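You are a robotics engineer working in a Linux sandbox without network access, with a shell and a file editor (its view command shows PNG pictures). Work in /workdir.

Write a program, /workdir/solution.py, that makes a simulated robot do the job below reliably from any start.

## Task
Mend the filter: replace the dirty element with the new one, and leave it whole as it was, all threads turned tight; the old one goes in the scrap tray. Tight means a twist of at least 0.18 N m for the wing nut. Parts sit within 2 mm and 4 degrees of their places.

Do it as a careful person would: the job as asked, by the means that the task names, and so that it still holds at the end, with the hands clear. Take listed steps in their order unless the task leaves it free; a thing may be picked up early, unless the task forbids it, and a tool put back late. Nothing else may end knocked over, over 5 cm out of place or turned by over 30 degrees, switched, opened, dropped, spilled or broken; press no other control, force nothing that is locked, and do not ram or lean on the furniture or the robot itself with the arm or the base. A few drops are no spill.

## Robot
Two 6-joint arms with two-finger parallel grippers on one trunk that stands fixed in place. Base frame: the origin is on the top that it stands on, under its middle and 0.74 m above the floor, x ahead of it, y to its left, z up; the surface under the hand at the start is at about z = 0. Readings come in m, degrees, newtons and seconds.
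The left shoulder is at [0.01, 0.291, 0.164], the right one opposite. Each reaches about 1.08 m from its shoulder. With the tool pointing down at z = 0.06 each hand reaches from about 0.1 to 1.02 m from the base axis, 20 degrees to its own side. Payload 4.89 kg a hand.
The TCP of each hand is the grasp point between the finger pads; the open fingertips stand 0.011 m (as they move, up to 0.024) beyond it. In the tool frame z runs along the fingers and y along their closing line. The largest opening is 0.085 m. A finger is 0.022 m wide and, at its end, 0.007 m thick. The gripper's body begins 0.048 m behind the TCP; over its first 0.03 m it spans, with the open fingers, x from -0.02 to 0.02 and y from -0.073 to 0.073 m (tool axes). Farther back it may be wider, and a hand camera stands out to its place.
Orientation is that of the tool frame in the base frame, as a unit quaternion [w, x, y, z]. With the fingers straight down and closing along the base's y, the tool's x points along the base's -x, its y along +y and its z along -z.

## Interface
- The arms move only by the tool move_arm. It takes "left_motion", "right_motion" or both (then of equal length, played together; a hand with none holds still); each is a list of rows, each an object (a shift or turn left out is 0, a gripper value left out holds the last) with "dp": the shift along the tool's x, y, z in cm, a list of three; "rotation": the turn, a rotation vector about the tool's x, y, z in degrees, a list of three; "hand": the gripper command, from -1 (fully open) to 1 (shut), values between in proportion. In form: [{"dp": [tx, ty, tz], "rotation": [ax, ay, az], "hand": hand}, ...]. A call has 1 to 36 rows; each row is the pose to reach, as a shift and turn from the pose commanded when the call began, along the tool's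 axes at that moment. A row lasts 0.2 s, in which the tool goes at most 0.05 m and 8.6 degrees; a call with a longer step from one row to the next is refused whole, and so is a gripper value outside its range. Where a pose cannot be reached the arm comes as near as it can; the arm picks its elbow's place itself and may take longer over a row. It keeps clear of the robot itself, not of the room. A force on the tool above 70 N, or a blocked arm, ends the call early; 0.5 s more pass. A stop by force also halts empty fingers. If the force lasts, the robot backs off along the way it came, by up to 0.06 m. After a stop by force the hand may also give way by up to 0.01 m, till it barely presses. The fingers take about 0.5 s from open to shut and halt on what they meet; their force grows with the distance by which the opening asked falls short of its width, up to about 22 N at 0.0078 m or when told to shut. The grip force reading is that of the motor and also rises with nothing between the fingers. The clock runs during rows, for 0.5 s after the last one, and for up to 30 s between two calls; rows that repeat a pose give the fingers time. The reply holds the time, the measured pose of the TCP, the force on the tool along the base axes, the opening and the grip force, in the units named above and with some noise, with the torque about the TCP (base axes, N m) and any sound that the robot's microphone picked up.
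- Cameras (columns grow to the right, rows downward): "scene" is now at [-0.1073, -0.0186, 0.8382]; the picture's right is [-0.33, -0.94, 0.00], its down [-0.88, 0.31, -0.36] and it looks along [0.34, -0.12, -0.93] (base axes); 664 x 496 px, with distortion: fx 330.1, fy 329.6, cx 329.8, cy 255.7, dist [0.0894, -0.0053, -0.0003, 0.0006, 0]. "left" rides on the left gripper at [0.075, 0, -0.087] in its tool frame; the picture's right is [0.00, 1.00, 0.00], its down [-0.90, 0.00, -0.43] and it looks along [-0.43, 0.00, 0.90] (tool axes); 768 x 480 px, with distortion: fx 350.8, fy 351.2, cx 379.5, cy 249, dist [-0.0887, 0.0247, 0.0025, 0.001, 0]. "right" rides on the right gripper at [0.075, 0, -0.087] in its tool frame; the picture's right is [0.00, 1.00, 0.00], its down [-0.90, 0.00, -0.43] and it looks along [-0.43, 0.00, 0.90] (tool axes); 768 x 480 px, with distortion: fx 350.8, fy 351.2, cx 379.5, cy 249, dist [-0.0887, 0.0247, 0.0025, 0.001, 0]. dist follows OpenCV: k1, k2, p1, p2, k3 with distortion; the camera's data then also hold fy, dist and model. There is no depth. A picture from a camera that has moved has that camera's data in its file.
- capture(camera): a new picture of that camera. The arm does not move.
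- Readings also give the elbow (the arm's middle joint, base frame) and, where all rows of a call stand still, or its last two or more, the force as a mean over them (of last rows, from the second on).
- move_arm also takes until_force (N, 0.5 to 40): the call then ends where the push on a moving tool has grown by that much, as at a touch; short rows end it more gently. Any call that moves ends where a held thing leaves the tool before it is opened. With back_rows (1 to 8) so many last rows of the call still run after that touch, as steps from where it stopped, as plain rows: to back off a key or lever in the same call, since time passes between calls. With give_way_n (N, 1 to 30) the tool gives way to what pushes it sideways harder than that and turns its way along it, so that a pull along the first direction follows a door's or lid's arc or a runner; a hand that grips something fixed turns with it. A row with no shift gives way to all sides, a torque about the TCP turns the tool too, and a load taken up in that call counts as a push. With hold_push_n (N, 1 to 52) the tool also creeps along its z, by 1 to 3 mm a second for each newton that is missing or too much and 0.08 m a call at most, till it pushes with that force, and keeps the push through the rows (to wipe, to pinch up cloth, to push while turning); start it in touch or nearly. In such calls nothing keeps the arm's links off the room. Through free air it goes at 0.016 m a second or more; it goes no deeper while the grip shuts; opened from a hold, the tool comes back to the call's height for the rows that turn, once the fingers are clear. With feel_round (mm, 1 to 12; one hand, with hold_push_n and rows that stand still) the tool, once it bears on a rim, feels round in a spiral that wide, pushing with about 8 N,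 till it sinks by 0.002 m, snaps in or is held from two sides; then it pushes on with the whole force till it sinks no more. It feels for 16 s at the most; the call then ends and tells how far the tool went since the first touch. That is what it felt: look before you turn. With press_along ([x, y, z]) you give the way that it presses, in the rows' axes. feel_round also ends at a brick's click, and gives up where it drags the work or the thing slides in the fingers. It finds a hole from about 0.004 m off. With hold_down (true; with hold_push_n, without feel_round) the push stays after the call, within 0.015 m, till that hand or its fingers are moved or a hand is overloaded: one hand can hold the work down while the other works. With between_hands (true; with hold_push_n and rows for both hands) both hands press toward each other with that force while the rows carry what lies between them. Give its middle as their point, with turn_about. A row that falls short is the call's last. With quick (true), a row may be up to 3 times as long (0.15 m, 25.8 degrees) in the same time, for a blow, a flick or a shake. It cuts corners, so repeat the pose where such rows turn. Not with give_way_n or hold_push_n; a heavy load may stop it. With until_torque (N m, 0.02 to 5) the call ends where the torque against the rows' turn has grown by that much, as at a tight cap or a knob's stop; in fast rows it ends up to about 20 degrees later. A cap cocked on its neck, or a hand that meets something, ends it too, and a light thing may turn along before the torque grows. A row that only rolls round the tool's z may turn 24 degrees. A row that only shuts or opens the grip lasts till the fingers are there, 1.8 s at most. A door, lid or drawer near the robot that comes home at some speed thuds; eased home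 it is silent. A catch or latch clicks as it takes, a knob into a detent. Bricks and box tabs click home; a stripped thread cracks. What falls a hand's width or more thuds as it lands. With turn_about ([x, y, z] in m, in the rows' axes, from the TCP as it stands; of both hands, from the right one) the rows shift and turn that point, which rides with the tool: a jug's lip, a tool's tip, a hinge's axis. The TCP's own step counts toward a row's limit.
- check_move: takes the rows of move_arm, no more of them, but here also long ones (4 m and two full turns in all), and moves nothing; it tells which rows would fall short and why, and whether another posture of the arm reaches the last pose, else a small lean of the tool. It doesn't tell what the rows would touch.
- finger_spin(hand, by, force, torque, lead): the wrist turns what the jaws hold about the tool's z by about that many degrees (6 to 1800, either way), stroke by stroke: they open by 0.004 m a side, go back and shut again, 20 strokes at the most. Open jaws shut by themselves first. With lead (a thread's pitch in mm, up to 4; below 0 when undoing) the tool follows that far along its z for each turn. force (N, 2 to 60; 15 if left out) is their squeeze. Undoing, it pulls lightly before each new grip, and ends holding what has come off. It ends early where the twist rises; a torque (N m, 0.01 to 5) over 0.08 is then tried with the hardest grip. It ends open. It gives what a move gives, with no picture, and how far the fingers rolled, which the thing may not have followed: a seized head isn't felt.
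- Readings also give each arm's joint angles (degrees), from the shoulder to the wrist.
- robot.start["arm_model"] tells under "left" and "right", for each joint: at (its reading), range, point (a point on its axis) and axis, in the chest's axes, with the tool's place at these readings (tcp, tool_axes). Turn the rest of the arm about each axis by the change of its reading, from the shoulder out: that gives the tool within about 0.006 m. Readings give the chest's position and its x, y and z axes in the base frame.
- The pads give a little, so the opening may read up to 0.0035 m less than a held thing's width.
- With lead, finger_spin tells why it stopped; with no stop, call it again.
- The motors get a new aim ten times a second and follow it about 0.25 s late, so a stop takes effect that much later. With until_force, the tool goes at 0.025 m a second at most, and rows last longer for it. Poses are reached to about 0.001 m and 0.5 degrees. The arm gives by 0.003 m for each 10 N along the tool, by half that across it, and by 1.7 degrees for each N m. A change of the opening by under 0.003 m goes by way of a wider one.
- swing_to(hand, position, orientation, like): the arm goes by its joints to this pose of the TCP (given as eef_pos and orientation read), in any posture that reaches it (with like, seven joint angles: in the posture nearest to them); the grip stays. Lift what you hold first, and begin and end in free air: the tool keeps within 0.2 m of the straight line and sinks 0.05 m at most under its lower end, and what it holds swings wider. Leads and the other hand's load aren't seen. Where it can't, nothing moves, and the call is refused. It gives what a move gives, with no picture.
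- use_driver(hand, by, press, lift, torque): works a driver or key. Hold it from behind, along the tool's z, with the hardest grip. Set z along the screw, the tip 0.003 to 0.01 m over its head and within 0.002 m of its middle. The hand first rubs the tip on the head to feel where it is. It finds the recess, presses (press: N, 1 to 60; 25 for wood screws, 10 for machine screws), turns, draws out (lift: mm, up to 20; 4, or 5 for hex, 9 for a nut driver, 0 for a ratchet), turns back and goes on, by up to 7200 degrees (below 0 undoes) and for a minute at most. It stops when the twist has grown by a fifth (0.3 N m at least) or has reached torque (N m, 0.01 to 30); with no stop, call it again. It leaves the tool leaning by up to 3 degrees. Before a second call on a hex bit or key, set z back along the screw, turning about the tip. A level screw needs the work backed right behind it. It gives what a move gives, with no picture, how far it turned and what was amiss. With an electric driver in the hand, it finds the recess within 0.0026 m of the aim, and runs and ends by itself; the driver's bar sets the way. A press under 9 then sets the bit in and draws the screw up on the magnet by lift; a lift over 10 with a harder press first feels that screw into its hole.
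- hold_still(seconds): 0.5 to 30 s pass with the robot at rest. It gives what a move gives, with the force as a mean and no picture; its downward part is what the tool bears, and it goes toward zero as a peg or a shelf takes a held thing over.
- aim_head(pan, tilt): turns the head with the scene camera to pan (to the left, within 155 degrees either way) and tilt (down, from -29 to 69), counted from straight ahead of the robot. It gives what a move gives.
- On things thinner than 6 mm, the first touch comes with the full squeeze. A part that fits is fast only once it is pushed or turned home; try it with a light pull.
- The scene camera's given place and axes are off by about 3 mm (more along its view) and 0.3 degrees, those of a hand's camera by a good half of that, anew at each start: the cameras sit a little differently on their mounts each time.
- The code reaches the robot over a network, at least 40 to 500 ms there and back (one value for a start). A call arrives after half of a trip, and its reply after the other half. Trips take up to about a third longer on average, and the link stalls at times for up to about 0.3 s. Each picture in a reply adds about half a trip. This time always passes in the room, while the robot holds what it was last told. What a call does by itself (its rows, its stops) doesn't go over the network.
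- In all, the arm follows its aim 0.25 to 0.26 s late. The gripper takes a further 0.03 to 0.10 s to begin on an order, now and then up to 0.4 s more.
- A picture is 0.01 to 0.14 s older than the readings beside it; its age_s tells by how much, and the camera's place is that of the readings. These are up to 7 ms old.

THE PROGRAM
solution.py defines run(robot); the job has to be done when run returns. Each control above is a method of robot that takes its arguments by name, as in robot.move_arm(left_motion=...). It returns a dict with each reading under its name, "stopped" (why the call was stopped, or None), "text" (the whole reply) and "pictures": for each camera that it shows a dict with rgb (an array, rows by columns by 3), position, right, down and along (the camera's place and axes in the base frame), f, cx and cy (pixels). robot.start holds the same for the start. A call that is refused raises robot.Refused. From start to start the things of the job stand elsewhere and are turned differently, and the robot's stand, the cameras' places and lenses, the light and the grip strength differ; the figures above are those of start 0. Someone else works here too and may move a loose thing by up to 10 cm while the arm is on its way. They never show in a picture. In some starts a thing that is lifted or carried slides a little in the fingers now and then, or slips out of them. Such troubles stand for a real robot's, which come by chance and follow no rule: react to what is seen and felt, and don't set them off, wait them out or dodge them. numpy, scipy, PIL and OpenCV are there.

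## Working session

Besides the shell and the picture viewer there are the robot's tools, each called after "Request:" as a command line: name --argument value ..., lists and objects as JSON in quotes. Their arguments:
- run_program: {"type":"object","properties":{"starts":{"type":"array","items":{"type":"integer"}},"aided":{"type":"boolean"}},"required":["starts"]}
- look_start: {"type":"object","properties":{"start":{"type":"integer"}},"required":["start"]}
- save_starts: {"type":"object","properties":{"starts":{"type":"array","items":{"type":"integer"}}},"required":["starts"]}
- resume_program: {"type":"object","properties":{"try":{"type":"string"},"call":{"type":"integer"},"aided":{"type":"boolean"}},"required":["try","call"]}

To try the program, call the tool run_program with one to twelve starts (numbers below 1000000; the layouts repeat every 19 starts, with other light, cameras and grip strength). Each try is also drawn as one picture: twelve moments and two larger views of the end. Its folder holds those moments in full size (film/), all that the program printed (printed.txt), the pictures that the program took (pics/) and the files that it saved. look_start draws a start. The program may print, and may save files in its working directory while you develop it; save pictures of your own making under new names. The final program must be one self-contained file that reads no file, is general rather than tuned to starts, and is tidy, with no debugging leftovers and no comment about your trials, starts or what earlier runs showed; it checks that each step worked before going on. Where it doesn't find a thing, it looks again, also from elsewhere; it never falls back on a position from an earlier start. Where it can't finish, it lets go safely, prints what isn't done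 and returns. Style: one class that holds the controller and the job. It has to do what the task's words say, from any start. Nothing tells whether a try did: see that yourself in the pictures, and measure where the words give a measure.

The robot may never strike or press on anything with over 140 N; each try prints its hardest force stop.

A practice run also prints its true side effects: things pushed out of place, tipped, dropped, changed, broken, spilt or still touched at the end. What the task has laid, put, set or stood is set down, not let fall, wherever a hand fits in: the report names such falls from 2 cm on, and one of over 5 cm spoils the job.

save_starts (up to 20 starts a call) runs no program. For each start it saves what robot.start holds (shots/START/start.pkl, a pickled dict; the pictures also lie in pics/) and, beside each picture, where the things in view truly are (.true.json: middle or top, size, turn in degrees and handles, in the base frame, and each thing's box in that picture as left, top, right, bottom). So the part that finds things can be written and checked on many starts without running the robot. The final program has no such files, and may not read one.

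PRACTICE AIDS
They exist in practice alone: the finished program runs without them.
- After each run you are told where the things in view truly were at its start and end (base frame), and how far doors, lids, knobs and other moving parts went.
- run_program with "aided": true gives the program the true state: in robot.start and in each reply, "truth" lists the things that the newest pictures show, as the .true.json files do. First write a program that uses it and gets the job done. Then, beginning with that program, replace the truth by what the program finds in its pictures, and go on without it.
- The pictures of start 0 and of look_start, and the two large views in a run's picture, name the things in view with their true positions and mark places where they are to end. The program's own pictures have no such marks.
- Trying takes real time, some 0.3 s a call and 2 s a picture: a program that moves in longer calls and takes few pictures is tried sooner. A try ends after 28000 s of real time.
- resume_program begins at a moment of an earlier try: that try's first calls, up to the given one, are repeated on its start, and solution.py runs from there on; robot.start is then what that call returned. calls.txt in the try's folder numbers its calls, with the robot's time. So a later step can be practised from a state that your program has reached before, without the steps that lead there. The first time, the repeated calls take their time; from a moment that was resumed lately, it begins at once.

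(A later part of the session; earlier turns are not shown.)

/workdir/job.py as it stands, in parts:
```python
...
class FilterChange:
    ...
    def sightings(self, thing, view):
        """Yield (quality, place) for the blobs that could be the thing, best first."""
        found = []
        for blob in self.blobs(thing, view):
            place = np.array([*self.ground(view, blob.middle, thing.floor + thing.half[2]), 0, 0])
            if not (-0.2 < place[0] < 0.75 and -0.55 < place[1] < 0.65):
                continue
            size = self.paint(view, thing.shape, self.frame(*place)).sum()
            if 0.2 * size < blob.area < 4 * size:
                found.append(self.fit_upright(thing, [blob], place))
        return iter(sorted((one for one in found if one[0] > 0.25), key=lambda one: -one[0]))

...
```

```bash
    def log(m): out.write(' '*depth[0]+m+'\n'); out.flush()
    px=_Proxy(robot,log); job=FilterChange(px); px.job=job; counts={}
    def trace(name):
        fn=getattr(job,name)
        def g(*a,**k):
            quiet=name in('fit_upright',)
            log('> %s %s'%(name,' '.join(_f(x) for x in a))); depth[0]+=1; t=_tm.process_time()
            try: r=fn(*a,**k)
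            finally: depth[0]-=1
            log('< %s %s'%(name,_f(r))+(' cpu%.1f'%(_tm.process_time()-t) if _tm.process_time()-t>1.5 else '')+(' '+_f(a[0].place) if name=='locate' and a[0].place is not None else ''))
            if r is False and name in('pick','stays','holding','locate','lower_over_stud','is_seated','is_scrapped','put_down','screw_on','tighten') or name=='study':
                key=name+(':'+a[0].name if a and isinstance(a[0],SimpleNamespace) else ''); counts[key]=counts.get(key,0)+1
            return r
        setattr(job,name,g)
    for n in 'prepare measure_filter bring remove_nut scrap is_scrapped fit_on is_seated lower_over_stud inspect withdraw unscrew screw_on tighten read_twist fetch pick set_aside put_down locate study stays choose best_heading'.split():
        if hasattr(job,n): trace(n)
    fit=job.fit
    def fit2(thing,blobs,place,free):
        r=fit(thing,blobs,place,free)
        if len(blobs)==1 and r[0]>0.2 or r[0]==0: log('fit %s q%.2f %s'%(thing.name,r[0],_f(r[1])))
        return r
    job.fit=fit2
    holding=job.holding
    def holding2():
        was=job.held; r=holding()
        if was is not None and not r: log('LOST '+was.name); counts['LOST:'+was.name]=counts.get('LOST:'+was.name,0)+1
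        return r
    job.holding=holding2
    if 'inject' in globals(): inject(job,px,log)
    try: job.run()
    except Exception: log(_tb.format_exc()); print(_tb.format_exc()[-600:])
    print(counts,'pics',px.np); log('COUNTS %s'%counts)
E
cat > dev/build.sh <<'E'
#!/bin/bash
# dev/build.sh            -> final file
# dev/build.sh wrap [inj] -> with logging (and a fault injection file)
cd /workdir
if [ -z "$1" ]; then cp job.py solution.py; else cat job.py dev/wrap.py $2 > solution.py; fi
python3 -m py_compile solution.py && wc -l solution.py
E
chmod +x dev/build.sh
cat > dev/off.py <<'E'
import sys,pickle,cv2,numpy as np,glob
sys.path.insert(0,'/workdir'); sys.path.insert(0,'/workdir/dev')
from job import FilterChange
np.set_printoptions(precision=4,suppress=True,linewidth=200)
class Fake:
    start=None
    class Refused(Exception): pass
    def capture(s,camera): return {'pictures':{camera:s.pic}}
def newjob(): return FilterChange(Fake())
def loadv(path):
    p=pickle.load(open(path,'rb'))
    if p['rgb'].ndim<3: p['rgb']=cv2.imdecode(p['rgb'],1)[...,::-1].copy()
    return p
def view(j,p,restore=True):
    j.robot.pic=p; j.reading=p['state']
    if restore and 'places' in p:
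        j.camera_shift=p['shift']; j.hold=p['hold']; j.held=None
        for t in j.things:
            t.place=p['places'][t.name]
            if t.name==p['held']: j.held=t
    v=j.look('scene' if p['rgb'].shape[1]==664 else 'right'); 
    K=np.array([[p['f'],0,p['cx']],[0,p['fy'],p['cy']],[0,0,1.]]); v.bgr=cv2.undistort(p['rgb'],K,np.array(p['dist'],float))[...,::-1].copy()
    return v
def draw(j,v,thing,place,im=None,col=(0,255,0)):
    im=v.bgr.copy() if im is None else im
    cv2.drawContours(im,cv2.findContours(j.paint(v,thing.shape,j.frame(*place)),cv2.RETR_LIST,cv2.CHAIN_APPROX_NONE)[0],-1,col,1); return im
def tr(p,n):
    for o in p['truth'] or []:
        if o['name']==n and 'centre' in o: return o
E
cat > tmp/a.py <<'E'
import sys,time; sys.path.insert(0,'dev')
from off import *
t=[]
for s in [0,2,3,4,7,9,10,12,13,14,15,16]:
    j=newjob(); p=loadv(f'runs/007_start{s}/s0.pkl'); v=view(j,p); j.bowl.floor=0.03; im=v.bgr.copy(); out=[]; t0=time.time()
    for th in (j.leaflet,j.tray,j.new,j.bowl):
        f=list(j.sightings(th,v)); out.append([round(float(q),2) for q,_ in f])
        if f: th.place=f[0][1]; draw(j,v,th,th.place,im)
    print(s,out,j.leaflet.place,round(time.time()-t0,1)); t.append(im[90:370,130:500])
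cv2.imwrite('tmp/m.png',np.vstack([np.hstack(t[i:i+4]) for i in range(0,12,4)]))
E
python3 tmp/a.py
```

```text
0 [[0.99, 0.93], [0.99], [0.95], [0.99, 0.76, 0.47]] [  0.4028   0.0524   0.1324 -17.1649   0.    ] 0.3
2 [[0.99, 0.83], [0.99], [0.96], [1.0, 0.76, 0.41]] [ 0.501  -0.0548  0.1324 -7.3167  0.    ] 0.3
3 [[1.0], [0.99], [0.93], [0.98, 0.76, 0.41]] [0.512  0.0758 0.1324 3.091  0.    ] 0.2
4 [[0.96], [0.99], [0.96], [1.0, 0.77, 0.4]] [  0.3988   0.2231   0.1324 -12.2939   0.    ] 0.2
7 [[0.99, 0.82], [0.99], [0.96], [0.99, 0.76, 0.43]] [ 0.487  -0.0036  0.1324 14.8374  0.    ] 0.3
9 [[0.99, 0.71], [0.99], [0.9], [1.0, 0.78, 0.4]] [ 0.5277  0.0244  0.1324 14.9144  0.    ] 0.3
10 [[0.98, 0.9], [0.99], [0.95], [0.99, 0.75, 0.42]] [0.3904 0.2289 0.1324 7.2124 0.    ] 0.3
12 [[0.99], [0.99], [0.95], [0.99, 0.76, 0.44]] [ 0.405  -0.1097  0.1324 14.9902  0.    ] 0.2
13 [[0.99, 0.91], [0.99], [0.93], [0.99, 0.76, 0.41]] [  0.4612   0.1154   0.1324 -19.8738   0.    ] 0.3
14 [[0.99], [1.0], [0.95], [0.99, 0.79, 0.41]] [ 0.453  -0.0905  0.1324  9.8504  0.    ] 0.2
15 [[0.99, 0.87], [0.99], [0.94], [0.99, 0.79, 0.42]] [0.5447 0.0441 0.1324 4.3271 0.    ] 0.3
16 [[0.98], [0.99], [0.95], [0.99, 0.79, 0.39]] [0.546  0.0605 0.1324 1.3995 0.    ] 0.2
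```

```bash
cd /workdir && python3 - <<'E'
s=open('job.py').read()
s=s.replace("""            if not (-0.2 < place[0] < 0.75 and -0.55 < place[1] < 0.65):
                continue
""","""            if not (-0.05 < place[0] < 0.75 and -0.55 < place[1] < 0.65):
                continue
""")
open('job.py','w').write(s)
E
dev/build.sh wrap
```

```text
981 solution.py
```

Request:
run_program --starts '[12]' --aided true

```text
start 12: the program ran to its end; ended at 219 s after 166 calls; force stops 0; side effects: none; picture: runs/009_start12/film.png
truly, at the start (base frame, m): new element middle [0.098, 0.125, 0.023], turned 69.0 degrees; filter bowl middle [0.135, 0.0, 0.06], turned -90.0 degrees; wing nut middle [0.135, 0.0, 0.101], turned -90.0 degrees; scrap tray top [0.099, -0.152, 0.004], turned -113.0 degrees; leaflet middle [0.423, -0.112, 0.133], turned -75.0 degrees
truly, at the end (base frame, m): new element middle [0.098, 0.125, 0.023], turned 69.0 degrees; filter bowl middle [0.239, -0.16, 0.03], turned -90.0 degrees; wing nut middle [0.2, 0.14, 0.011], turned -45.0 degrees; dirty element middle [0.103, -0.15, 0.027], turned -90.0 degrees; scrap tray top [0.099, -0.152, 0.004], turned -113.0 degrees; scrap tray middle [0.099, -0.152, 0.013], turned -113.0 degrees; leaflet middle [0.423, -0.112, 0.133], turned -75.0 degrees
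Stopped: the arm cannot reach where it has to. Not done: scrap the old element, fit the new element, fit the bowl, tighten the wing nut, check the result.
{} pics 9
```

```bash
cd /workdir && cut -c1-230 runs/009_start12/log.txt | awk 'NR<=60 || NR>135' | head -190
```

```text
> prepare 
 . #1 move t1.4 [0.5169 -0.2185 0.3689 0 0] w0.0850 f0 F[0.0, -0.3, 0.4] Tz0.00   
 . #2 move t2.4 [0.5167 -0.2187 0.3997 0 0] w0.0850 f0 F[-0.2, 0.6, -0.4] Tz0.01   
 . #3 move t6.1 [0.5168 -0.2187 0.3996 0 0] w0.0850 f0 F[-0.3, 0.3, -0.2] Tz0.00   
 . #4 move t9.1 [0.5168 -0.2185 0.3996 0 0] w0.0850 f0 F[-0.2, -0.4, 0.2] Tz0.00   
 . #5 move t12.3 [0.5167 -0.2185 0.3996 0 0] w0.0850 f0 F[0.1, -0.6, 0.3] Tz-0.01   
 . #6 move t13.6 [0.5191 -0.3198 0.3997 0 0] w0.0850 f0 F[-0.9, -0.3, -0.3] Tz0.00   
 . #7 aim_ t14.8 [0.5192 -0.3195 0.3997 0 0] w0.0850 f0 F[-0.2, -0.6, 0.8] Tz0.03 {'pan': 0, 'tilt': 66}  
 PIC 1 scene new[0.098, 0.125, 0.023] y69 t0; filter[0.135, 0.0, 0.06] y-90 t0; wing[0.135, 0.0, 0.101] y-90 t0;
 fit leaflet q1.00 [0.4038 -0.1087 0.1324 15 0]
 fit leaflet q0.99 [0.4038 -0.1090 0.1324 15 0]
 fit leaflet q0.99 [0.4048 -0.1091 0.1324 15 0]
 fit scrap tray q0.78 [0.0959 -0.1469 0.0125 -39 0]
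 fit scrap tray q0.77 [0.0991 -0.1460 0.0125 -9 0]
 fit scrap tray q0.99 [0.0978 -0.1442 0.0125 66 0]
 fit new element q0.94 [0.0968 0.1321 0.0225 0 0]
 fit bowl q0.77 [0.0593 -0.5179 0.0600 0 0]
 fit bowl q0.45 [0.0877 -0.2609 0.0600 0 0]
 fit bowl q0.99 [0.1327 0.0071 0.0600 0 0]
 > locate bowl
  > choose <20> 0.085
  < choose [0.1327 0.0071 0.1450 -30 0]
  . #10 move t17.1 [0.5195 -0.3203 0.3055 0 0] w0.0850 f0 F[1.2, -0.2, -0.1] Tz-0.01   
  . #11 move t20.4 [0.1321 0.0072 0.3058 -30 0] w0.0850 f0 F[-0.9, 0.6, -0.3] Tz0.01   
  . #12 move t22.2 [0.1353 0.0072 0.1438 -30 0] w0.0850 f0 F[-0.1, -0.2, 1.0] Tz-0.03   
  PIC 2 right new[0.098, 0.125, 0.023] y69 t0; filter[0.135, 0.0, 0.06] y-90 t0; wing[0.135, 0.0, 0.101] y-90 t0; scrap[0.099, -0.152, 0.013] y-113 t0;
  fit bowl q0.99 [0.1376 -0.0008 0.0600 0 0]
 < locate True [0.1376 -0.0008 0.0600 0 0]
 > measure_filter 
  . #14 move t26.4 [0.1364 0.0003 0.1457 90 -0] w0.0850 f0 F[-0.2, 0.4, -0.2] Tz0.02   
  PIC 3 right new[0.098, 0.125, 0.023] y69 t0; filter[0.135, 0.0, 0.06] y-90 t0; wing[0.135, 0.0, 0.101] y-90 t0; scrap[0.099, -0.152, 0.013] y-113 t0;
  fit bowl q0.98 [0.1358 0.0023 0.0600 0 0]
  . #16 move t29.8 [0.1373 -0.0007 0.1452 -4 -0] w0.0850 f0 F[-0.1, 0.0, 0.4] Tz-0.01   
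  . #17 move t32.7 [0.1373 -0.0009 0.1449 -90 -0] w0.0850 f0 F[0.1, 0.2, 0.3] Tz0.02   
  PIC 4 right new[0.098, 0.125, 0.023] y69 t0; filter[0.135, 0.0, 0.06] y-90 t0; wing[0.135, 0.0, 0.101] y-90 t0; scrap[0.099, -0.152, 0.013] y-113 t0;
  fit bowl q1.00 [0.1359 -0.0024 0.0600 0 0]
  PIC 5 right new[0.098, 0.125, 0.023] y69 t0; filter[0.135, 0.0, 0.06] y-90 t0; wing[0.135, 0.0, 0.101] y-90 t0; scrap[0.099, -0.152, 0.013] y-113 t0;
  > best_heading filter base <obj> <arr>
  < best_heading 0
  > best_heading wing nut <obj> <arr>
  < best_heading 177
 < measure_filter None
< prepare None
> remove_nut 
 > unscrew 
  . #20 move t34.1 [0.1373 -0.0009 0.1448 -90 -0] w0.0552 f0 F[0.1, 1.2, -0.4] Tz-0.02   
  . #21 move t37.3 [0.1370 -0.0010 0.1455 2 -0] w0.0552 f0 F[-0.2, -0.3, 0.6] Tz0.02   
  . #22 move t40.2 [0.1360 -0.0001 0.1443 87 -0] w0.0552 f0 F[0.9, -0.2, 0.1] Tz0.04   
  . #23 move t41.2 [0.1354 -0.0000 0.1420 87 -0] w0.0552 f0 F[1.0, 0.2, 0.1] Tz-0.02   
  . #24 move t43.0 [0.1354 0.0003 0.1270 87 -0] w0.0552 f0 F[-0.5, 0.4, 0.3] Tz-0.02 {'until_force': 5}  
  . #25 move t43.7 [0.1354 0.0003 0.1271 87 -0] w0.0552 f0 F[0.2, 0.5, -0.2] Tz0.00   
  . #26 move t44.9 [0.1352 -0.0002 0.1274 87 0] w0.0042 f36 F[-1.9, 1.8, -0.7] Tz0.06   
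  . #27 move t45.9 [0.1354 -0.0001 0.1275 130 0] w0.0042 f36 F[-4.4, 1.5, 1.2] Tz-0.01   
  . #28 move t46.9 [0.1353 -0.0002 0.1275 130 0] w0.0042 f36 F[-1.7, 0.7, 0.1] Tz-0.03 {'until_force': 3} stopped in row 2 (right hand): the force on the tool changed by as much as was asked; the commanded pose now l 
  . #29 move t48.1 [0.1360 -0.0003 0.1274 130 0] w0.0554 f0 F[0.2, 0.6, 0.8] Tz-0.04   
  . #30 move t50.4 [0.1361 -0.0004 0.1272 -50 -0] w0.0554 f0 F[-0.2, 0.1, -0.2] Tz0.00   
  . #31 move t51.6 [0.1356 -0.0006 0.1271 -50 -0] w0.0038 f36 F[-2.9, -0.3, -0.4] Tz-0.04   
  . #32 move t54.2 [0.1345 0.0006 0.1276 130 -0] w0.0038 f36 F[-5.7, -0.8, 1.2] Tz-0.05   
  . #33 move t55.1 [0.1345 0.0006 0.1276 131 -0] w0.0038 f36 F[-3.9, 0.8, 0.4] Tz-0.01 {'until_force': 3} stopped in row 2 (right hand): the force on the tool changed by as much as was asked; the commanded pose now l 
  . #34 move t56.5 [0.1362 0.0006 0.1277 130 0] w0.0554 f0 F[0.2, -0.5, 0.2] Tz0.02   
< remove_nut None
> bring bowl g
 > fetch bowl
  > choose <24> 0.085 bowl
  < choose [0.1359 -0.0001 0.0800 150 0]
  > pick bowl [0.1359 -0.0001 0.0800 150 0] 0.085 0.058
   . #105 move t163.4 [0.1997 0.1384 0.1444 135 -0] w0.0846 f0 F[0.0, 0.1, -0.4] Tz-0.02   
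   . #106 move t165.0 [0.1355 0.0008 0.1453 150 -0] w0.0846 f0 F[0.0, 0.4, 1.1] Tz-0.02   
   . #107 move t165.9 [0.1353 -0.0010 0.1223 150 -0] w0.0846 f0 F[-0.1, 0.4, 0.1] Tz-0.01   
   . #108 move t166.9 [0.1365 0.0004 0.1223 150 -0] w0.0846 f0 F[-1.2, 0.8, 0.2] Tz0.01   
   . #109 move t167.9 [0.1366 0.0002 0.1216 150 0] w0.0846 f0 F[0.5, 0.1, 0.8] Tz0.01   
   . #110 move t170.9 [0.1358 0.0001 0.0805 150 -0] w0.0846 f0 F[-0.3, -0.7, -0.6] Tz-0.01 {'until_force': 5}  
   . #111 move t172.5 [0.1358 0.0000 0.0805 150 -0] w0.0579 f40 F[-0.2, 0.1, 0.7] Tz0.01   
  < pick True
 < fetch True
 > set_aside bowl
  . #112 move t173.9 [0.1358 -0.0000 0.1681 150 -0] w0.0579 f40 F[-0.3, 1.7, -0.8] Tz-0.01   
  > choose <20> 0.0779
  < choose [0.2399 -0.1599 0.0505 150 0]
  . #114 move t175.8 [0.2401 -0.1587 0.1683 150 0] w0.0579 f40 F[-0.3, -1.0, -1.3] Tz0.02   
  . #115 move t177.0 [0.2403 -0.1601 0.1160 150 0] w0.0579 f40 F[-0.4, 0.4, -0.8] Tz-0.01   
  > put_down [0.2399 -0.1599 0.0505 150 0]
   . #116 move t180.0 [0.2394 -0.1602 0.0645 150 -0] w0.0579 f40 F[0.6, -0.6, -0.5] Tz-0.01 {'until_force': 4}  
   . #117 move t182.4 [0.2400 -0.1601 0.0502 150 -0] w0.0579 f40 F[-0.4, 0.4, 1.4] Tz-0.02 {'until_force': 3} stopped in row 9 (right hand): the force on the tool changed by as much as was asked; the commanded pose now l 
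   . #118 move t183.4 [0.2400 -0.1601 0.0502 150 -0] w0.0779 f0 F[0.2, -0.7, -0.5] Tz0.02   
   . #119 move t184.8 [0.2399 -0.1597 0.1459 150 -0] w0.0779 f0 F[1.3, -0.8, -0.2] Tz0.00   
  < put_down True
 < set_aside True
< bring None
> bring old element g
 > fetch old element
  > choose <24> 0.075 old element
  < choose [0.1359 -0.0001 0.0760 165 0]
  > pick old element [0.1359 -0.0001 0.0760 165 0] 0.075 0.045
   . #121 move t185.7 [0.2399 -0.1596 0.1459 150 -0] w0.0750 f0 F[0.1, -0.1, -0.4] Tz-0.02   
   . #122 move t187.5 [0.1359 -0.0013 0.1442 165 0] w0.0750 f0 F[-0.7, 0.3, -0.2] Tz0.02   
   . #123 move t188.4 [0.1360 0.0007 0.1126 165 -0] w0.0750 f0 F[-0.2, 0.7, -0.3] Tz0.03   
   . #124 move t189.4 [0.1360 -0.0003 0.1137 165 -0] w0.0750 f0 F[-0.3, 0.3, -0.5] Tz-0.01   
   . #125 move t190.4 [0.1355 -0.0000 0.1127 165 0] w0.0750 f0 F[0.2, 0.1, 1.0] Tz-0.02   
   . #126 move t193.1 [0.1358 -0.0001 0.0766 165 0] w0.0750 f0 F[0.0, 0.8, 0.0] Tz-0.01 {'until_force': 5}  
   . #127 move t194.1 [0.1360 0.0000 0.0756 165 -0] w0.0750 f0 F[0.4, 0.3, -0.2] Tz0.01   
   . #128 move t195.7 [0.1359 -0.0001 0.0758 165 -0] w0.0448 f40 F[0.1, -0.1, 1.4] Tz-0.03   
  < pick True
 < fetch True
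 > scrap old element
  > locate scrap tray
   > choose <20> 0.085
   < choose [0.0978 -0.1442 0.1680 165 0]
   . #130 move t197.2 [0.1368 -0.0006 0.1678 165 -0] w0.0448 f40 F[-0.9, -0.4, -0.9] Tz0.01   
   . #131 move t198.8 [0.0964 -0.1436 0.1662 165 0] w0.0448 f40 F[0.4, 0.1, -0.2] Tz0.00   
   PIC 6 right new[0.098, 0.125, 0.023] y69 t0; filter[0.239, -0.16, 0.03] y-90 t0; wing[0.2, 0.14, 0.011] y-45 t0; dirty[0.096, -0.143, 0.149] y-90 t1; scrap[0.099, -0.152, 0.013] y-113 t0;
   fit scrap tray q0.78 [0.0992 -0.1382 0.0125 -23 0]
   fit scrap tray q0.78 [0.0991 -0.1380 0.0125 -24 0]
   fit scrap tray q0.93 [0.1041 -0.1514 0.0125 67 0]
  < locate True [0.1041 -0.1514 0.0125 67 0]
  > choose <20> 0.0648
  < choose [0.1041 -0.1514 0.0399 165 0]
  . #134 move t200.2 [0.1036 -0.1516 0.1689 165 -0] w0.0448 f40 F[-0.6, -0.1, 0.5] Tz-0.01   
  . #135 move t201.6 [0.1049 -0.1522 0.0756 165 -0] w0.0448 f40 F[0.0, -0.3, -0.9] Tz0.02   
  > stays scrap tray 0.01
   PIC 7 right new[0.098, 0.125, 0.023] y69 t0; filter[0.239, -0.16, 0.03] y-90 t0; wing[0.2, 0.14, 0.011] y-45 t0; dirty[0.104, -0.152, 0.059] y-90 t0; scrap[0.099, -0.152, 0.013] y-113 t0;
   fit scrap tray q0.94 [0.1033 -0.1494 0.0125 67 0]
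  < stays True
  > put_down [0.1041 -0.1514 0.0399 165 0]
   . #137 move t203.5 [0.1041 -0.1503 0.0552 165 0] w0.0448 f40 F[-0.3, 0.6, -0.6] Tz0.00 {'until_force': 4}  
   . #138 move t205.7 [0.1037 -0.1504 0.0439 165 -0] w0.0448 f40 F[-1.1, 0.9, 0.5] Tz-0.03 {'until_force': 3} stopped in row 8 (right hand): the force on the tool changed by as much as was asked; the commanded pose now l 
   . #139 move t206.6 [0.1037 -0.1504 0.0438 165 -0] w0.0657 f0 F[1.0, -0.1, -0.3] Tz0.01   
   . #140 move t208.0 [0.1042 -0.1516 0.1445 165 -0] w0.0657 f0 F[0.0, -0.4, -0.7] Tz0.01   
  < put_down True
  > is_scrapped 
   > locate scrap tray
    . #141 move t209.0 [0.1042 -0.1516 0.1444 165 -0] w0.0853 f0 F[-1.0, 0.2, 0.5] Tz0.05   
    > choose <20> 0.085
    < choose [0.1041 -0.1514 0.1450 165 0]
    PIC 8 right new[0.098, 0.125, 0.023] y69 t0; filter[0.239, -0.16, 0.03] y-90 t0; wing[0.2, 0.14, 0.011] y-45 t0; dirty[0.103, -0.15, 0.027] y-90 t0; scrap[0.099, -0.152, 0.013] y-113 t0;
    fit scrap tray q0.69 [0.1016 -0.1472 0.0125 -34 0]
    fit scrap tray q0.71 [0.0983 -0.1387 0.0125 -23 0]
    fit scrap tray q0.91 [0.1026 -0.1520 0.0125 67 0]
   < locate True [0.1026 -0.1520 0.0125 67 0]
   > locate old element
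    > choose <20> 0.085
    < choose [0.1036 -0.1504 0.1450 165 0]
    PIC 9 right new[0.098, 0.125, 0.023] y69 t0; filter[0.239, -0.16, 0.03] y-90 t0; wing[0.2, 0.14, 0.011] y-45 t0; dirty[0.103, -0.15, 0.027] y-90 t0; scrap[0.099, -0.152, 0.013] y-113 t0;
    fit old element q0.32 [0.1647 -0.0296 0.0225 0 0]
    fit old element q0.49 [0.0671 -0.3580 0.0225 0 0]
    > choose <20> 0.085
     . check right hand would fall short: row 7, 8, 9, 10, 11, 12 (row 7: the arm can't take that pose from this posture; short by 0.02 m and 6.0 degrees; no clear posture r
     . check right hand would fall short: row 7, 8, 9, 10, 11, 12 (row 7: the arm can't take that pose from this posture; short by 0.02 m and 7.0 degrees; no clear posture r
     . check right hand would fall short: row 7, 8, 9, 10, 11, 12 (row 7: joint 6 at its end (1 is at the shoulder); short by 0.028 m and 147.0 degrees; no clear posture rea
     . check right hand would fall short: row 7, 8, 9, 10, 11, 12 (row 7: the arm can't take that pose from this posture; short by 0.019 m and 5.0 degrees; no clear posture 
     . check right hand would fall short: row 7, 8, 9, 10, 11, 12 (row 7: the arm can't take that pose from this posture; short by 0.019 m and 9.0 degrees; no clear posture 
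     . check right hand would fall short: row 7, 8, 9, 10, 11, 12 (row 7: the arm can't take that pose from this posture; short by 0.02 m and 20.0 degrees; no clear posture 
     . check right hand would fall short: row 7, 8, 9, 10, 11, 12 (row 7: the arm can't take that pose from this posture; short by 0.019 m and 4.0 degrees; no clear posture 
     . check right hand would fall short: row 7, 8, 9, 10, 11, 12 (row 7: the arm can't take that pose from this posture; short by 0.019 m and 10.0 degrees; no clear posture
     . check right hand would fall short: row 7, 8, 9, 10, 11, 12 (row 7: the arm can't take that pose from this posture; short by 0.02 m and 19.0 degrees; no clear posture 
     . check right hand would fall short: row 7, 8, 9, 10, 11, 12 (row 7: the arm can't take that pose from this posture; short by 0.019 m and 2.0 degrees; no clear posture 
     . check right hand would fall short: row 7, 8, 9, 10, 11, 12 (row 7: the arm can't take that pose from this posture; short by 0.019 m and 18.0 degrees; no clear posture
     . check right hand would fall short: row 7, 8, 9, 10, 11, 12 (row 7: the arm can't take that pose from this posture; short by 0.019 m and 11.0 degrees; no clear posture
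     . check right hand would fall short: row 7, 8, 9, 10, 11, 12 (row 7: the arm can't take that pose from this posture; short by 0.019 m and 1.0 degrees; no clear posture 
     . check right hand would fall short: row 7, 8, 9, 10, 11, 12 (row 7: the arm can't take that pose from this posture; short by 0.019 m and 16.0 degrees; no clear posture
     . check right hand would fall short: row 7, 8, 9, 10, 11, 12 (row 7: joint 6 at its end (1 is at the shoulder); short by 0.025 m and 3.0 degrees; no clear posture reach
     . check right hand would fall short: row 7, 8, 9, 10, 11, 12 (row 7: the arm can't take that pose from this posture; short by 0.019 m and 13.0 degrees; no clear posture
     . check right hand would fall short: row 7, 8, 9, 10, 11, 12 (row 7: joint 6 at its end (1 is at the shoulder); short by 0.02 m and 1.0 degrees; no clear posture reache
     . check right hand would fall short: row 7, 8, 9, 10, 11, 12 (row 7: joint 6 at its end (1 is at the shoulder); short by 0.019 m and 0.0 degrees; no clear posture reach
     . check right hand would fall short: row 7, 8, 9, 10, 11, 12 (row 7: the arm can't take that pose from this posture; short by 0.02 m and 13.0 degrees; no clear posture 
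     . check right hand would fall short: row 7, 8, 9, 10, 11, 12 (row 7: the arm can't take that pose from this posture; short by 0.02 m and 14.0 degrees; no clear posture 
> withdraw 
 . #166 move t219.3 [0.1031 -0.1514 0.4003 165 -0] w0.0853 f0 F[-0.4, 0.1, -0.9] Tz0.00   
< withdraw None
COUNTS {}
```

```bash
cd /workdir && ls && wc -l job.py && sed -n 1,330p job.py
```

```text
__pycache__
dev
job.py
pics
runs
shots
solution.py
start0
tmp
913 job.py
"""Replace the element of the oil filter.

The right arm takes off the wing nut and the bowl and sets them aside, puts the old
element in the scrap tray, stacks the new element, the bowl and the nut on the stud
and tightens the nut. The left arm keeps out of the way.
"""
from types import SimpleNamespace

import cv2
import numpy as np
from scipy.optimize import minimize
from scipy.spatial.transform import Rotation


class FilterChange:
    """The controller and the job, in metres, degrees and newtons.

    A place is (x, y, z, heading, tilt): the middle of a thing, the way it is turned
    about the vertical, and how far its top tilts that way. The hand's place is that of
    its grasp point; at heading and tilt 0 it points down and closes along y, with its
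    camera toward -x.
    """

    X, Y, Z, HEADING, TILT = range(5)
    UP = np.array([0.0, 0.0, 1.0, 0.0, 0.0])

    OPEN = 0.085            # widest opening of the fingers
    LOOK = 0.145            # height of the hand for a close look
    CRUISE = 0.168          # height at which a held part clears the stud
    HIGH = 0.40             # height at which the hands clear everything
    ROOM = 0.025            # clearance beyond which more is no better
    TRIES = 8               # grips that one step of the job may take

    STUD_TIP = 0.102
    THREAD_START = 0.098    # height of the nut's foot where its thread takes
    PITCH = 0.00125
    WING_GRIP = 0.026       # grasp point over the nut's middle, for turning it
    TIGHT = 0.27            # N m, half as much again as the task asks for

    def __init__(self, robot):
        self.robot = robot
        self.reading = robot.start
        self.camera_shift = np.zeros(3)
        self.survey_view = None
        self.held = None
        self.hold = np.eye(4)
        self.held_width = 0.0

        wing = np.array([(x, y, z) for x in (-0.002, 0.002) for y, z in (
            (0.007, -0.008), (0.006, 0.001), (0.0135, 0.010), (0.017, 0.0115),
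            (0.0205, 0.009), (0.021, 0.004), (0.016, -0.004))])
        hub = self.lathe((0.009, -0.011), (0.009, -0.008), (0.007, 0.001))
        cup = self.lathe((0.029, -0.03), (0.029, 0.021), (0.027, 0.0255),
                         (0.022, 0.028), (0.011, 0.03))
        drum = self.lathe((0.0225, -0.0225), (0.0225, 0.0225))
        self.nut = self.part("wing nut", [hub, wing, wing * (1, -1, 1)], 0.018, 0.090, 0.011)
        self.bowl = self.part("bowl", [cup], 0.058, 0.030, 0.016)
        self.old = self.part("old element", [drum], 0.045, 0.036, 0.0135)
        self.new = self.part("new element", [drum], 0.045, 0.036, 0.0135)
        self.parts = [self.nut, self.bowl, self.old, self.new]

        self.tray = self.thing(
            "scrap tray", [self.block((-0.061, 0.061), (-0.051, 0.051), (-0.0125, 0.0125))],
            [self.solid((0.002, 0.055, 0.0125), x=x) for x in (-0.063, 0.063)]
            + [self.solid((0.065, 0.002, 0.0125), y=y) for y in (-0.053, 0.053)])
        self.leaflet = self.thing(
            "leaflet", [self.block((0,), (-0.21, 0.21), (-0.15, 0.15))
                        @ self.frame(tilt=28)[:3, :3].T],
            [self.solid((0.03, 0.21, 0.15), x=0.027, z=-0.014, tilt=28),
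             self.solid((0.06, 0.21, 0.065), x=0.06, z=-0.07)])
        self.base = self.thing(
            "filter base", [self.block((-0.035, 0.035), (-0.06, 0.06), (-0.003, 0.003)),
                            self.lathe((0.036, 0.003), (0.034, 0.027)),
                            self.lathe((0.005, 0.027), (0.005, self.STUD_TIP))],
            [self.solid((0.035, 0.06, 0.007)), self.solid((0.06, 0.035, 0.012), z=0.015),
             self.solid((0.004, 0.004, 0.05), 0.004, z=0.05)])
        self.mast = self.thing(
            "mast", [self.block((-0.04, 0.078), (-0.027, 0.027), (0.09, 0.11)),
                     self.lathe((0.06, 0.0), (0.06, 0.03), (0.04, 0.09)),
                     self.lathe((0.022, 0.1), (0.022, 0.2))],
            [self.solid((0.078, 0.027, 0.055), z=0.055), self.solid((0.06, 0.06, 0.03), 0.06),
             self.solid((0.022, 0.022, 0.8), 0.022)]
            + [self.solid((0.09, 0.09, 0.25), 0.09, x=0.06, y=y) for y in (-0.42, 0.42)])
        self.mast.place = np.zeros(5)
        self.things = self.parts + [self.tray, self.leaflet, self.base, self.mast]

    # ------------------------------------------------------------------ the job

    def run(self):
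        """Do the steps in order; where one fails, let go safely and say what is left."""
        steps = [("find the filter", self.prepare),
                 ("take the wing nut off", self.remove_nut),
                 ("take the bowl off", lambda: self.bring(self.bowl, self.set_aside)),
                 ("scrap the old element", lambda: self.bring(self.old, self.scrap)),
                 ("fit the new element", lambda: self.bring(self.new, self.fit_on)),
                 ("fit the bowl", lambda: self.bring(self.bowl, self.fit_on)),
                 ("tighten the wing nut", lambda: self.bring(self.nut, self.screw_on)),
                 ("check the result", self.inspect)]
        try:
            while steps:
                steps[0][1]()
                steps.pop(0)
            print("The filter is mended.")
        except (RuntimeError, self.robot.Refused) as error:
            print(f"Stopped: {error}. Not done: {', '.join(name for name, _ in steps)}.")
        self.withdraw()

    def prepare(self):
        """Clear the view, survey the table and measure the filter."""
        for arm in ("left", "right"):
            self.move([*self.hand(arm)[:2], self.HIGH, 0, 0], arm=arm)
        for x, y, heading in ((0.40, 0.80, 40), (0.0, 0.98, 95), (-0.38, 0.75, 150)):
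            self.move([x, y, self.HIGH, heading, 0], arm="left")
        self.set_fingers(self.OPEN)
        self.survey_view = self.look_from_head(0)
        self.bowl.floor = self.bowl.seat
        for thing in (self.leaflet, self.tray, self.new, self.bowl):
            thing.place = next(self.leads(thing, self.survey_view), None)
        if not self.locate(self.bowl):
            raise RuntimeError("the filter is not in sight")
        self.measure_filter()
        self.bowl.floor = 0.0

    def measure_filter(self):
        """Find the stud, and the hand camera's own offset, from two opposite views."""
        views, places = [], []
        for heading in (90, -90):
            self.travel([*self.bowl.place[:2], self.LOOK, heading, 0])
            views.append(self.look())
            blob = self.blob_at(self.bowl, views[-1], self.bowl.place)
            quality, place = self.fit(self.bowl, [blob], self.bowl.place, [self.X, self.Y])
            if quality < 0.8:
                raise RuntimeError("the bowl could not be measured")
            places.append(place)
        stud = np.mean(places, axis=0)[:2]
        self.camera_shift = views[0].pose[:3, :3].T @ (places[1] - places[0])[:3] / 2
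        for part in (self.bowl, self.old, self.nut):
            part.place = np.array([*stud, part.seat + part.half[2], 0, 0])
        self.base.place = np.array([*stud, 0.003, 0, 0])
        view = self.look()
        self.base.place[self.HEADING] = self.best_heading(self.base, view, self.colour(self.nut, view))
        self.nut.place[self.HEADING] = self.best_heading(self.nut, view, -view.blue)

    def bring(self, part, deliver):
        """Fetch a part and deliver it, starting over whenever a check fails."""
        for _ in range(self.TRIES):
            if self.fetch(part) and deliver(part):
                return
        raise RuntimeError(f"the {part.name} could not be put in its place")

    def remove_nut(self):
        self.unscrew()
        if not self.set_aside(self.nut):
            self.bring(self.nut, self.set_aside)

    def scrap(self, part):
        """Set the held part down in the middle of the tray and see that it stays there."""
        for _ in range(self.TRIES):
            if not self.locate(self.tray):
                raise RuntimeError("the scrap tray is not in sight")
            if not self.holding():
                return False
            goal = self.choose([self.put_down_place(self.tray.place, heading, 0)
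                                for heading in self.headings()], self.held_width + 0.02)
            self.travel(goal + 0.035 * self.UP)
            if not self.holding():
                return False
            if self.stays(self.tray, 0.01):
                return self.put_down(goal) and self.is_scrapped()
        return False

    def is_scrapped(self):
        if not (self.locate(self.tray) and self.locate(self.old)):
            return False
        inside = self.apply(np.linalg.inv(self.frame(*self.tray.place)), self.old.place[:3])
        return bool(np.all(np.abs(inside) < self.tray.half + (-0.012, -0.012, 0.012)))

    def fit_on(self, part):
        """Lower the held part over the stud to its seat, and see that it sits there."""
        seat = np.array([*self.base.place[:2], part.seat + part.half[2], 0, 0])
        if not self.lower_over_stud(part, part.seat):
            return False
        self.release(seat)
        return self.is_seated(part)

    def is_seated(self, part):
        seat = np.array([*self.base.place[:2], part.seat + part.half[2], 0, 0])
        blob = self.blob_at(part, self.look_at(seat), seat)
        quality, place = self.fit(part, [blob], seat, [self.Z])
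        part.astray = quality < 0.8 or abs(place[2] - seat[2]) > 0.004
        return not part.astray

    def lower_over_stud(self, part, foot):
        """Bring the held part's foot down the stud to that height, feeling for the hole."""
        goal = self.choose([self.put_down_place(self.base.place, heading, 0, foot)
                            for heading in ([130] if part is self.nut else self.headings())],
                           self.held_width + 0.02)
        self.travel(goal + (self.STUD_TIP + 0.012 - foot) * self.UP)
        self.settle(goal + (self.STUD_TIP + 0.010 - foot) * self.UP)
        for feel in range(4):
            if not self.holding():
                return False
            self.move([*self.hand()[:2], goal[2] - 0.008, *goal[3:]], step=0.003, until_force=4)
            if not self.holding():
                return False
            if self.hand()[2] < goal[2] + 0.005 and (feel or part is not self.nut):
                return True
            self.call("move_arm", right_motion=[{}] * 2, hold_push_n=8, feel_round=4 + 2 * feel)
        self.set_aside(part)
        return False

    def inspect(self):
        if not self.is_scrapped():
            self.bring(self.old, self.scrap)
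        if not self.is_seated(self.bowl):
            raise RuntimeError("the bowl is not on its seat")

    def withdraw(self):
        """Put down whatever is held and lift the hand clear."""
        try:
            if self.held:
                self.set_aside(self.held)
            self.set_fingers(self.OPEN)
            self.move([*self.hand()[:2], self.HIGH, *self.hand()[3:]])
        except (RuntimeError, self.robot.Refused) as error:
            print(f"The hand could not withdraw: {error}.")

    # ----------------------------------------------------------------- the thread

    def unscrew(self):
        """Turn the nut off in strokes; it ends loose in the fingers."""
        for _ in range(24):
            stroke = self.grip_wings(undo=True)
            self.turn_nut(stroke)
            if not self.is_fast():
                self.take_hold(self.nut, self.hand() - self.WING_GRIP * self.UP)
                return
        raise RuntimeError("the wing nut does not come off")

    def screw_on(self, nut):
        """Start the held nut on its thread and turn it down until it is tight."""
        if not self.lower_over_stud(nut, self.THREAD_START):
            return False
        self.twist(-180, hold_push_n=4)
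        if not self.holding():
            return False
        if not self.is_fast():
            self.set_aside(nut)
            return False
        self.held = None
        nut.place = np.array([*self.base.place[:2], self.THREAD_START + nut.half[2] - self.PITCH / 2,
                              self.hand()[self.HEADING] + 90, 0])
        tight = self.tighten()
        if tight and self.nut_gap() < 0.002:
            self.release(nut.place)
            return True
        self.remove_nut()
        return False

    def tighten(self):
        """Run the nut down and draw it tight in small turns; return whether it got tight."""
        for _ in range(24):
            stroke = self.grip_wings(undo=False)
            slack = self.read_twist()
            pace = 20 if self.nut_gap() > 0.002 else 8
            if not self.turn_nut(stroke, pace=pace, until_torque=0.1):
                continue
            while self.hand()[self.HEADING] > -85:
                missing = self.TIGHT - (self.read_twist() - slack)
                if missing <= 0:
                    return True
                if self.turn_nut(-np.clip(missing / 0.02, 1.5, 8)):
                    return False
        return False

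    def nut_gap(self):
        return self.nut.place[2] - self.nut.half[2] - self.nut.seat

    def grip_wings(self, undo):
        """Grip the nut's wings at the start of the wrist's range; return the stroke left."""
        wings = self.nut.place[self.HEADING] + 90
        start = (wings + 70) % 180 - 70 if undo else 150 - (150 - wings) % 180
        goal = np.array([*self.nut.place[:2], self.nut.place[2] + self.WING_GRIP, start, 0])
        self.set_fingers(0.055)
        if np.linalg.norm(self.hand()[:3] - goal[:3]) > 0.008:
            self.travel(goal + 0.015 * self.UP)
            self.move(goal, step=0.003, until_force=5)
        self.twist(start - self.hand()[self.HEADING])
        for _ in range(4):
            self.settle(goal)
            width = self.set_fingers(0)
            if 0.002 < width < 0.007:
                return (130 if undo else -50) - start
            self.set_fingers(0.055)
            goal += (0.001 if width > 0.002 else -0.0015) * self.UP
        raise RuntimeError("the wings of the nut could not be gripped")

    def turn_nut(self, angle, **options):
        """Turn the gripped nut along its thread and keep count; return any stop."""
        before = self.hand()[self.HEADING]
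        stop = self.twist(angle, angle * self.PITCH / 360, **options)
        turned = self.hand()[self.HEADING] - before
        self.nut.place[self.HEADING] = self.hand()[self.HEADING] + 90
        self.nut.place[2] = np.clip(self.nut.place[2] + turned * self.PITCH / 360,
                                    self.nut.seat + self.nut.half[2],
                                    self.THREAD_START + self.nut.half[2])
        return stop

    def is_fast(self):
        """Pull lightly: a nut that is off its thread comes up with the hand."""
        stop = self.move(self.hand() + 0.007 * self.UP, step=0.001, until_force=3)
        return bool(stop) and "left the tool" not in stop

    def read_twist(self):
        """The torque with which the nut resists tightening, as a mean of several readings."""
        readings = []
        for _ in range(5):
            self.call("hold_still", seconds=0.5)
            readings.append(self.reading["right_ft_torque"][2])
        return np.mean(readings)

    # ------------------------------------------------------ picking and placing

    def fetch(self, part):
        """Grip a part from above; one that has fallen over is stood up instead."""
        if self.held:
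            self.set_aside(self.held)
        if part.astray or not self.is_on_stud(part):
            last = part.place
            if not self.locate(part):
```

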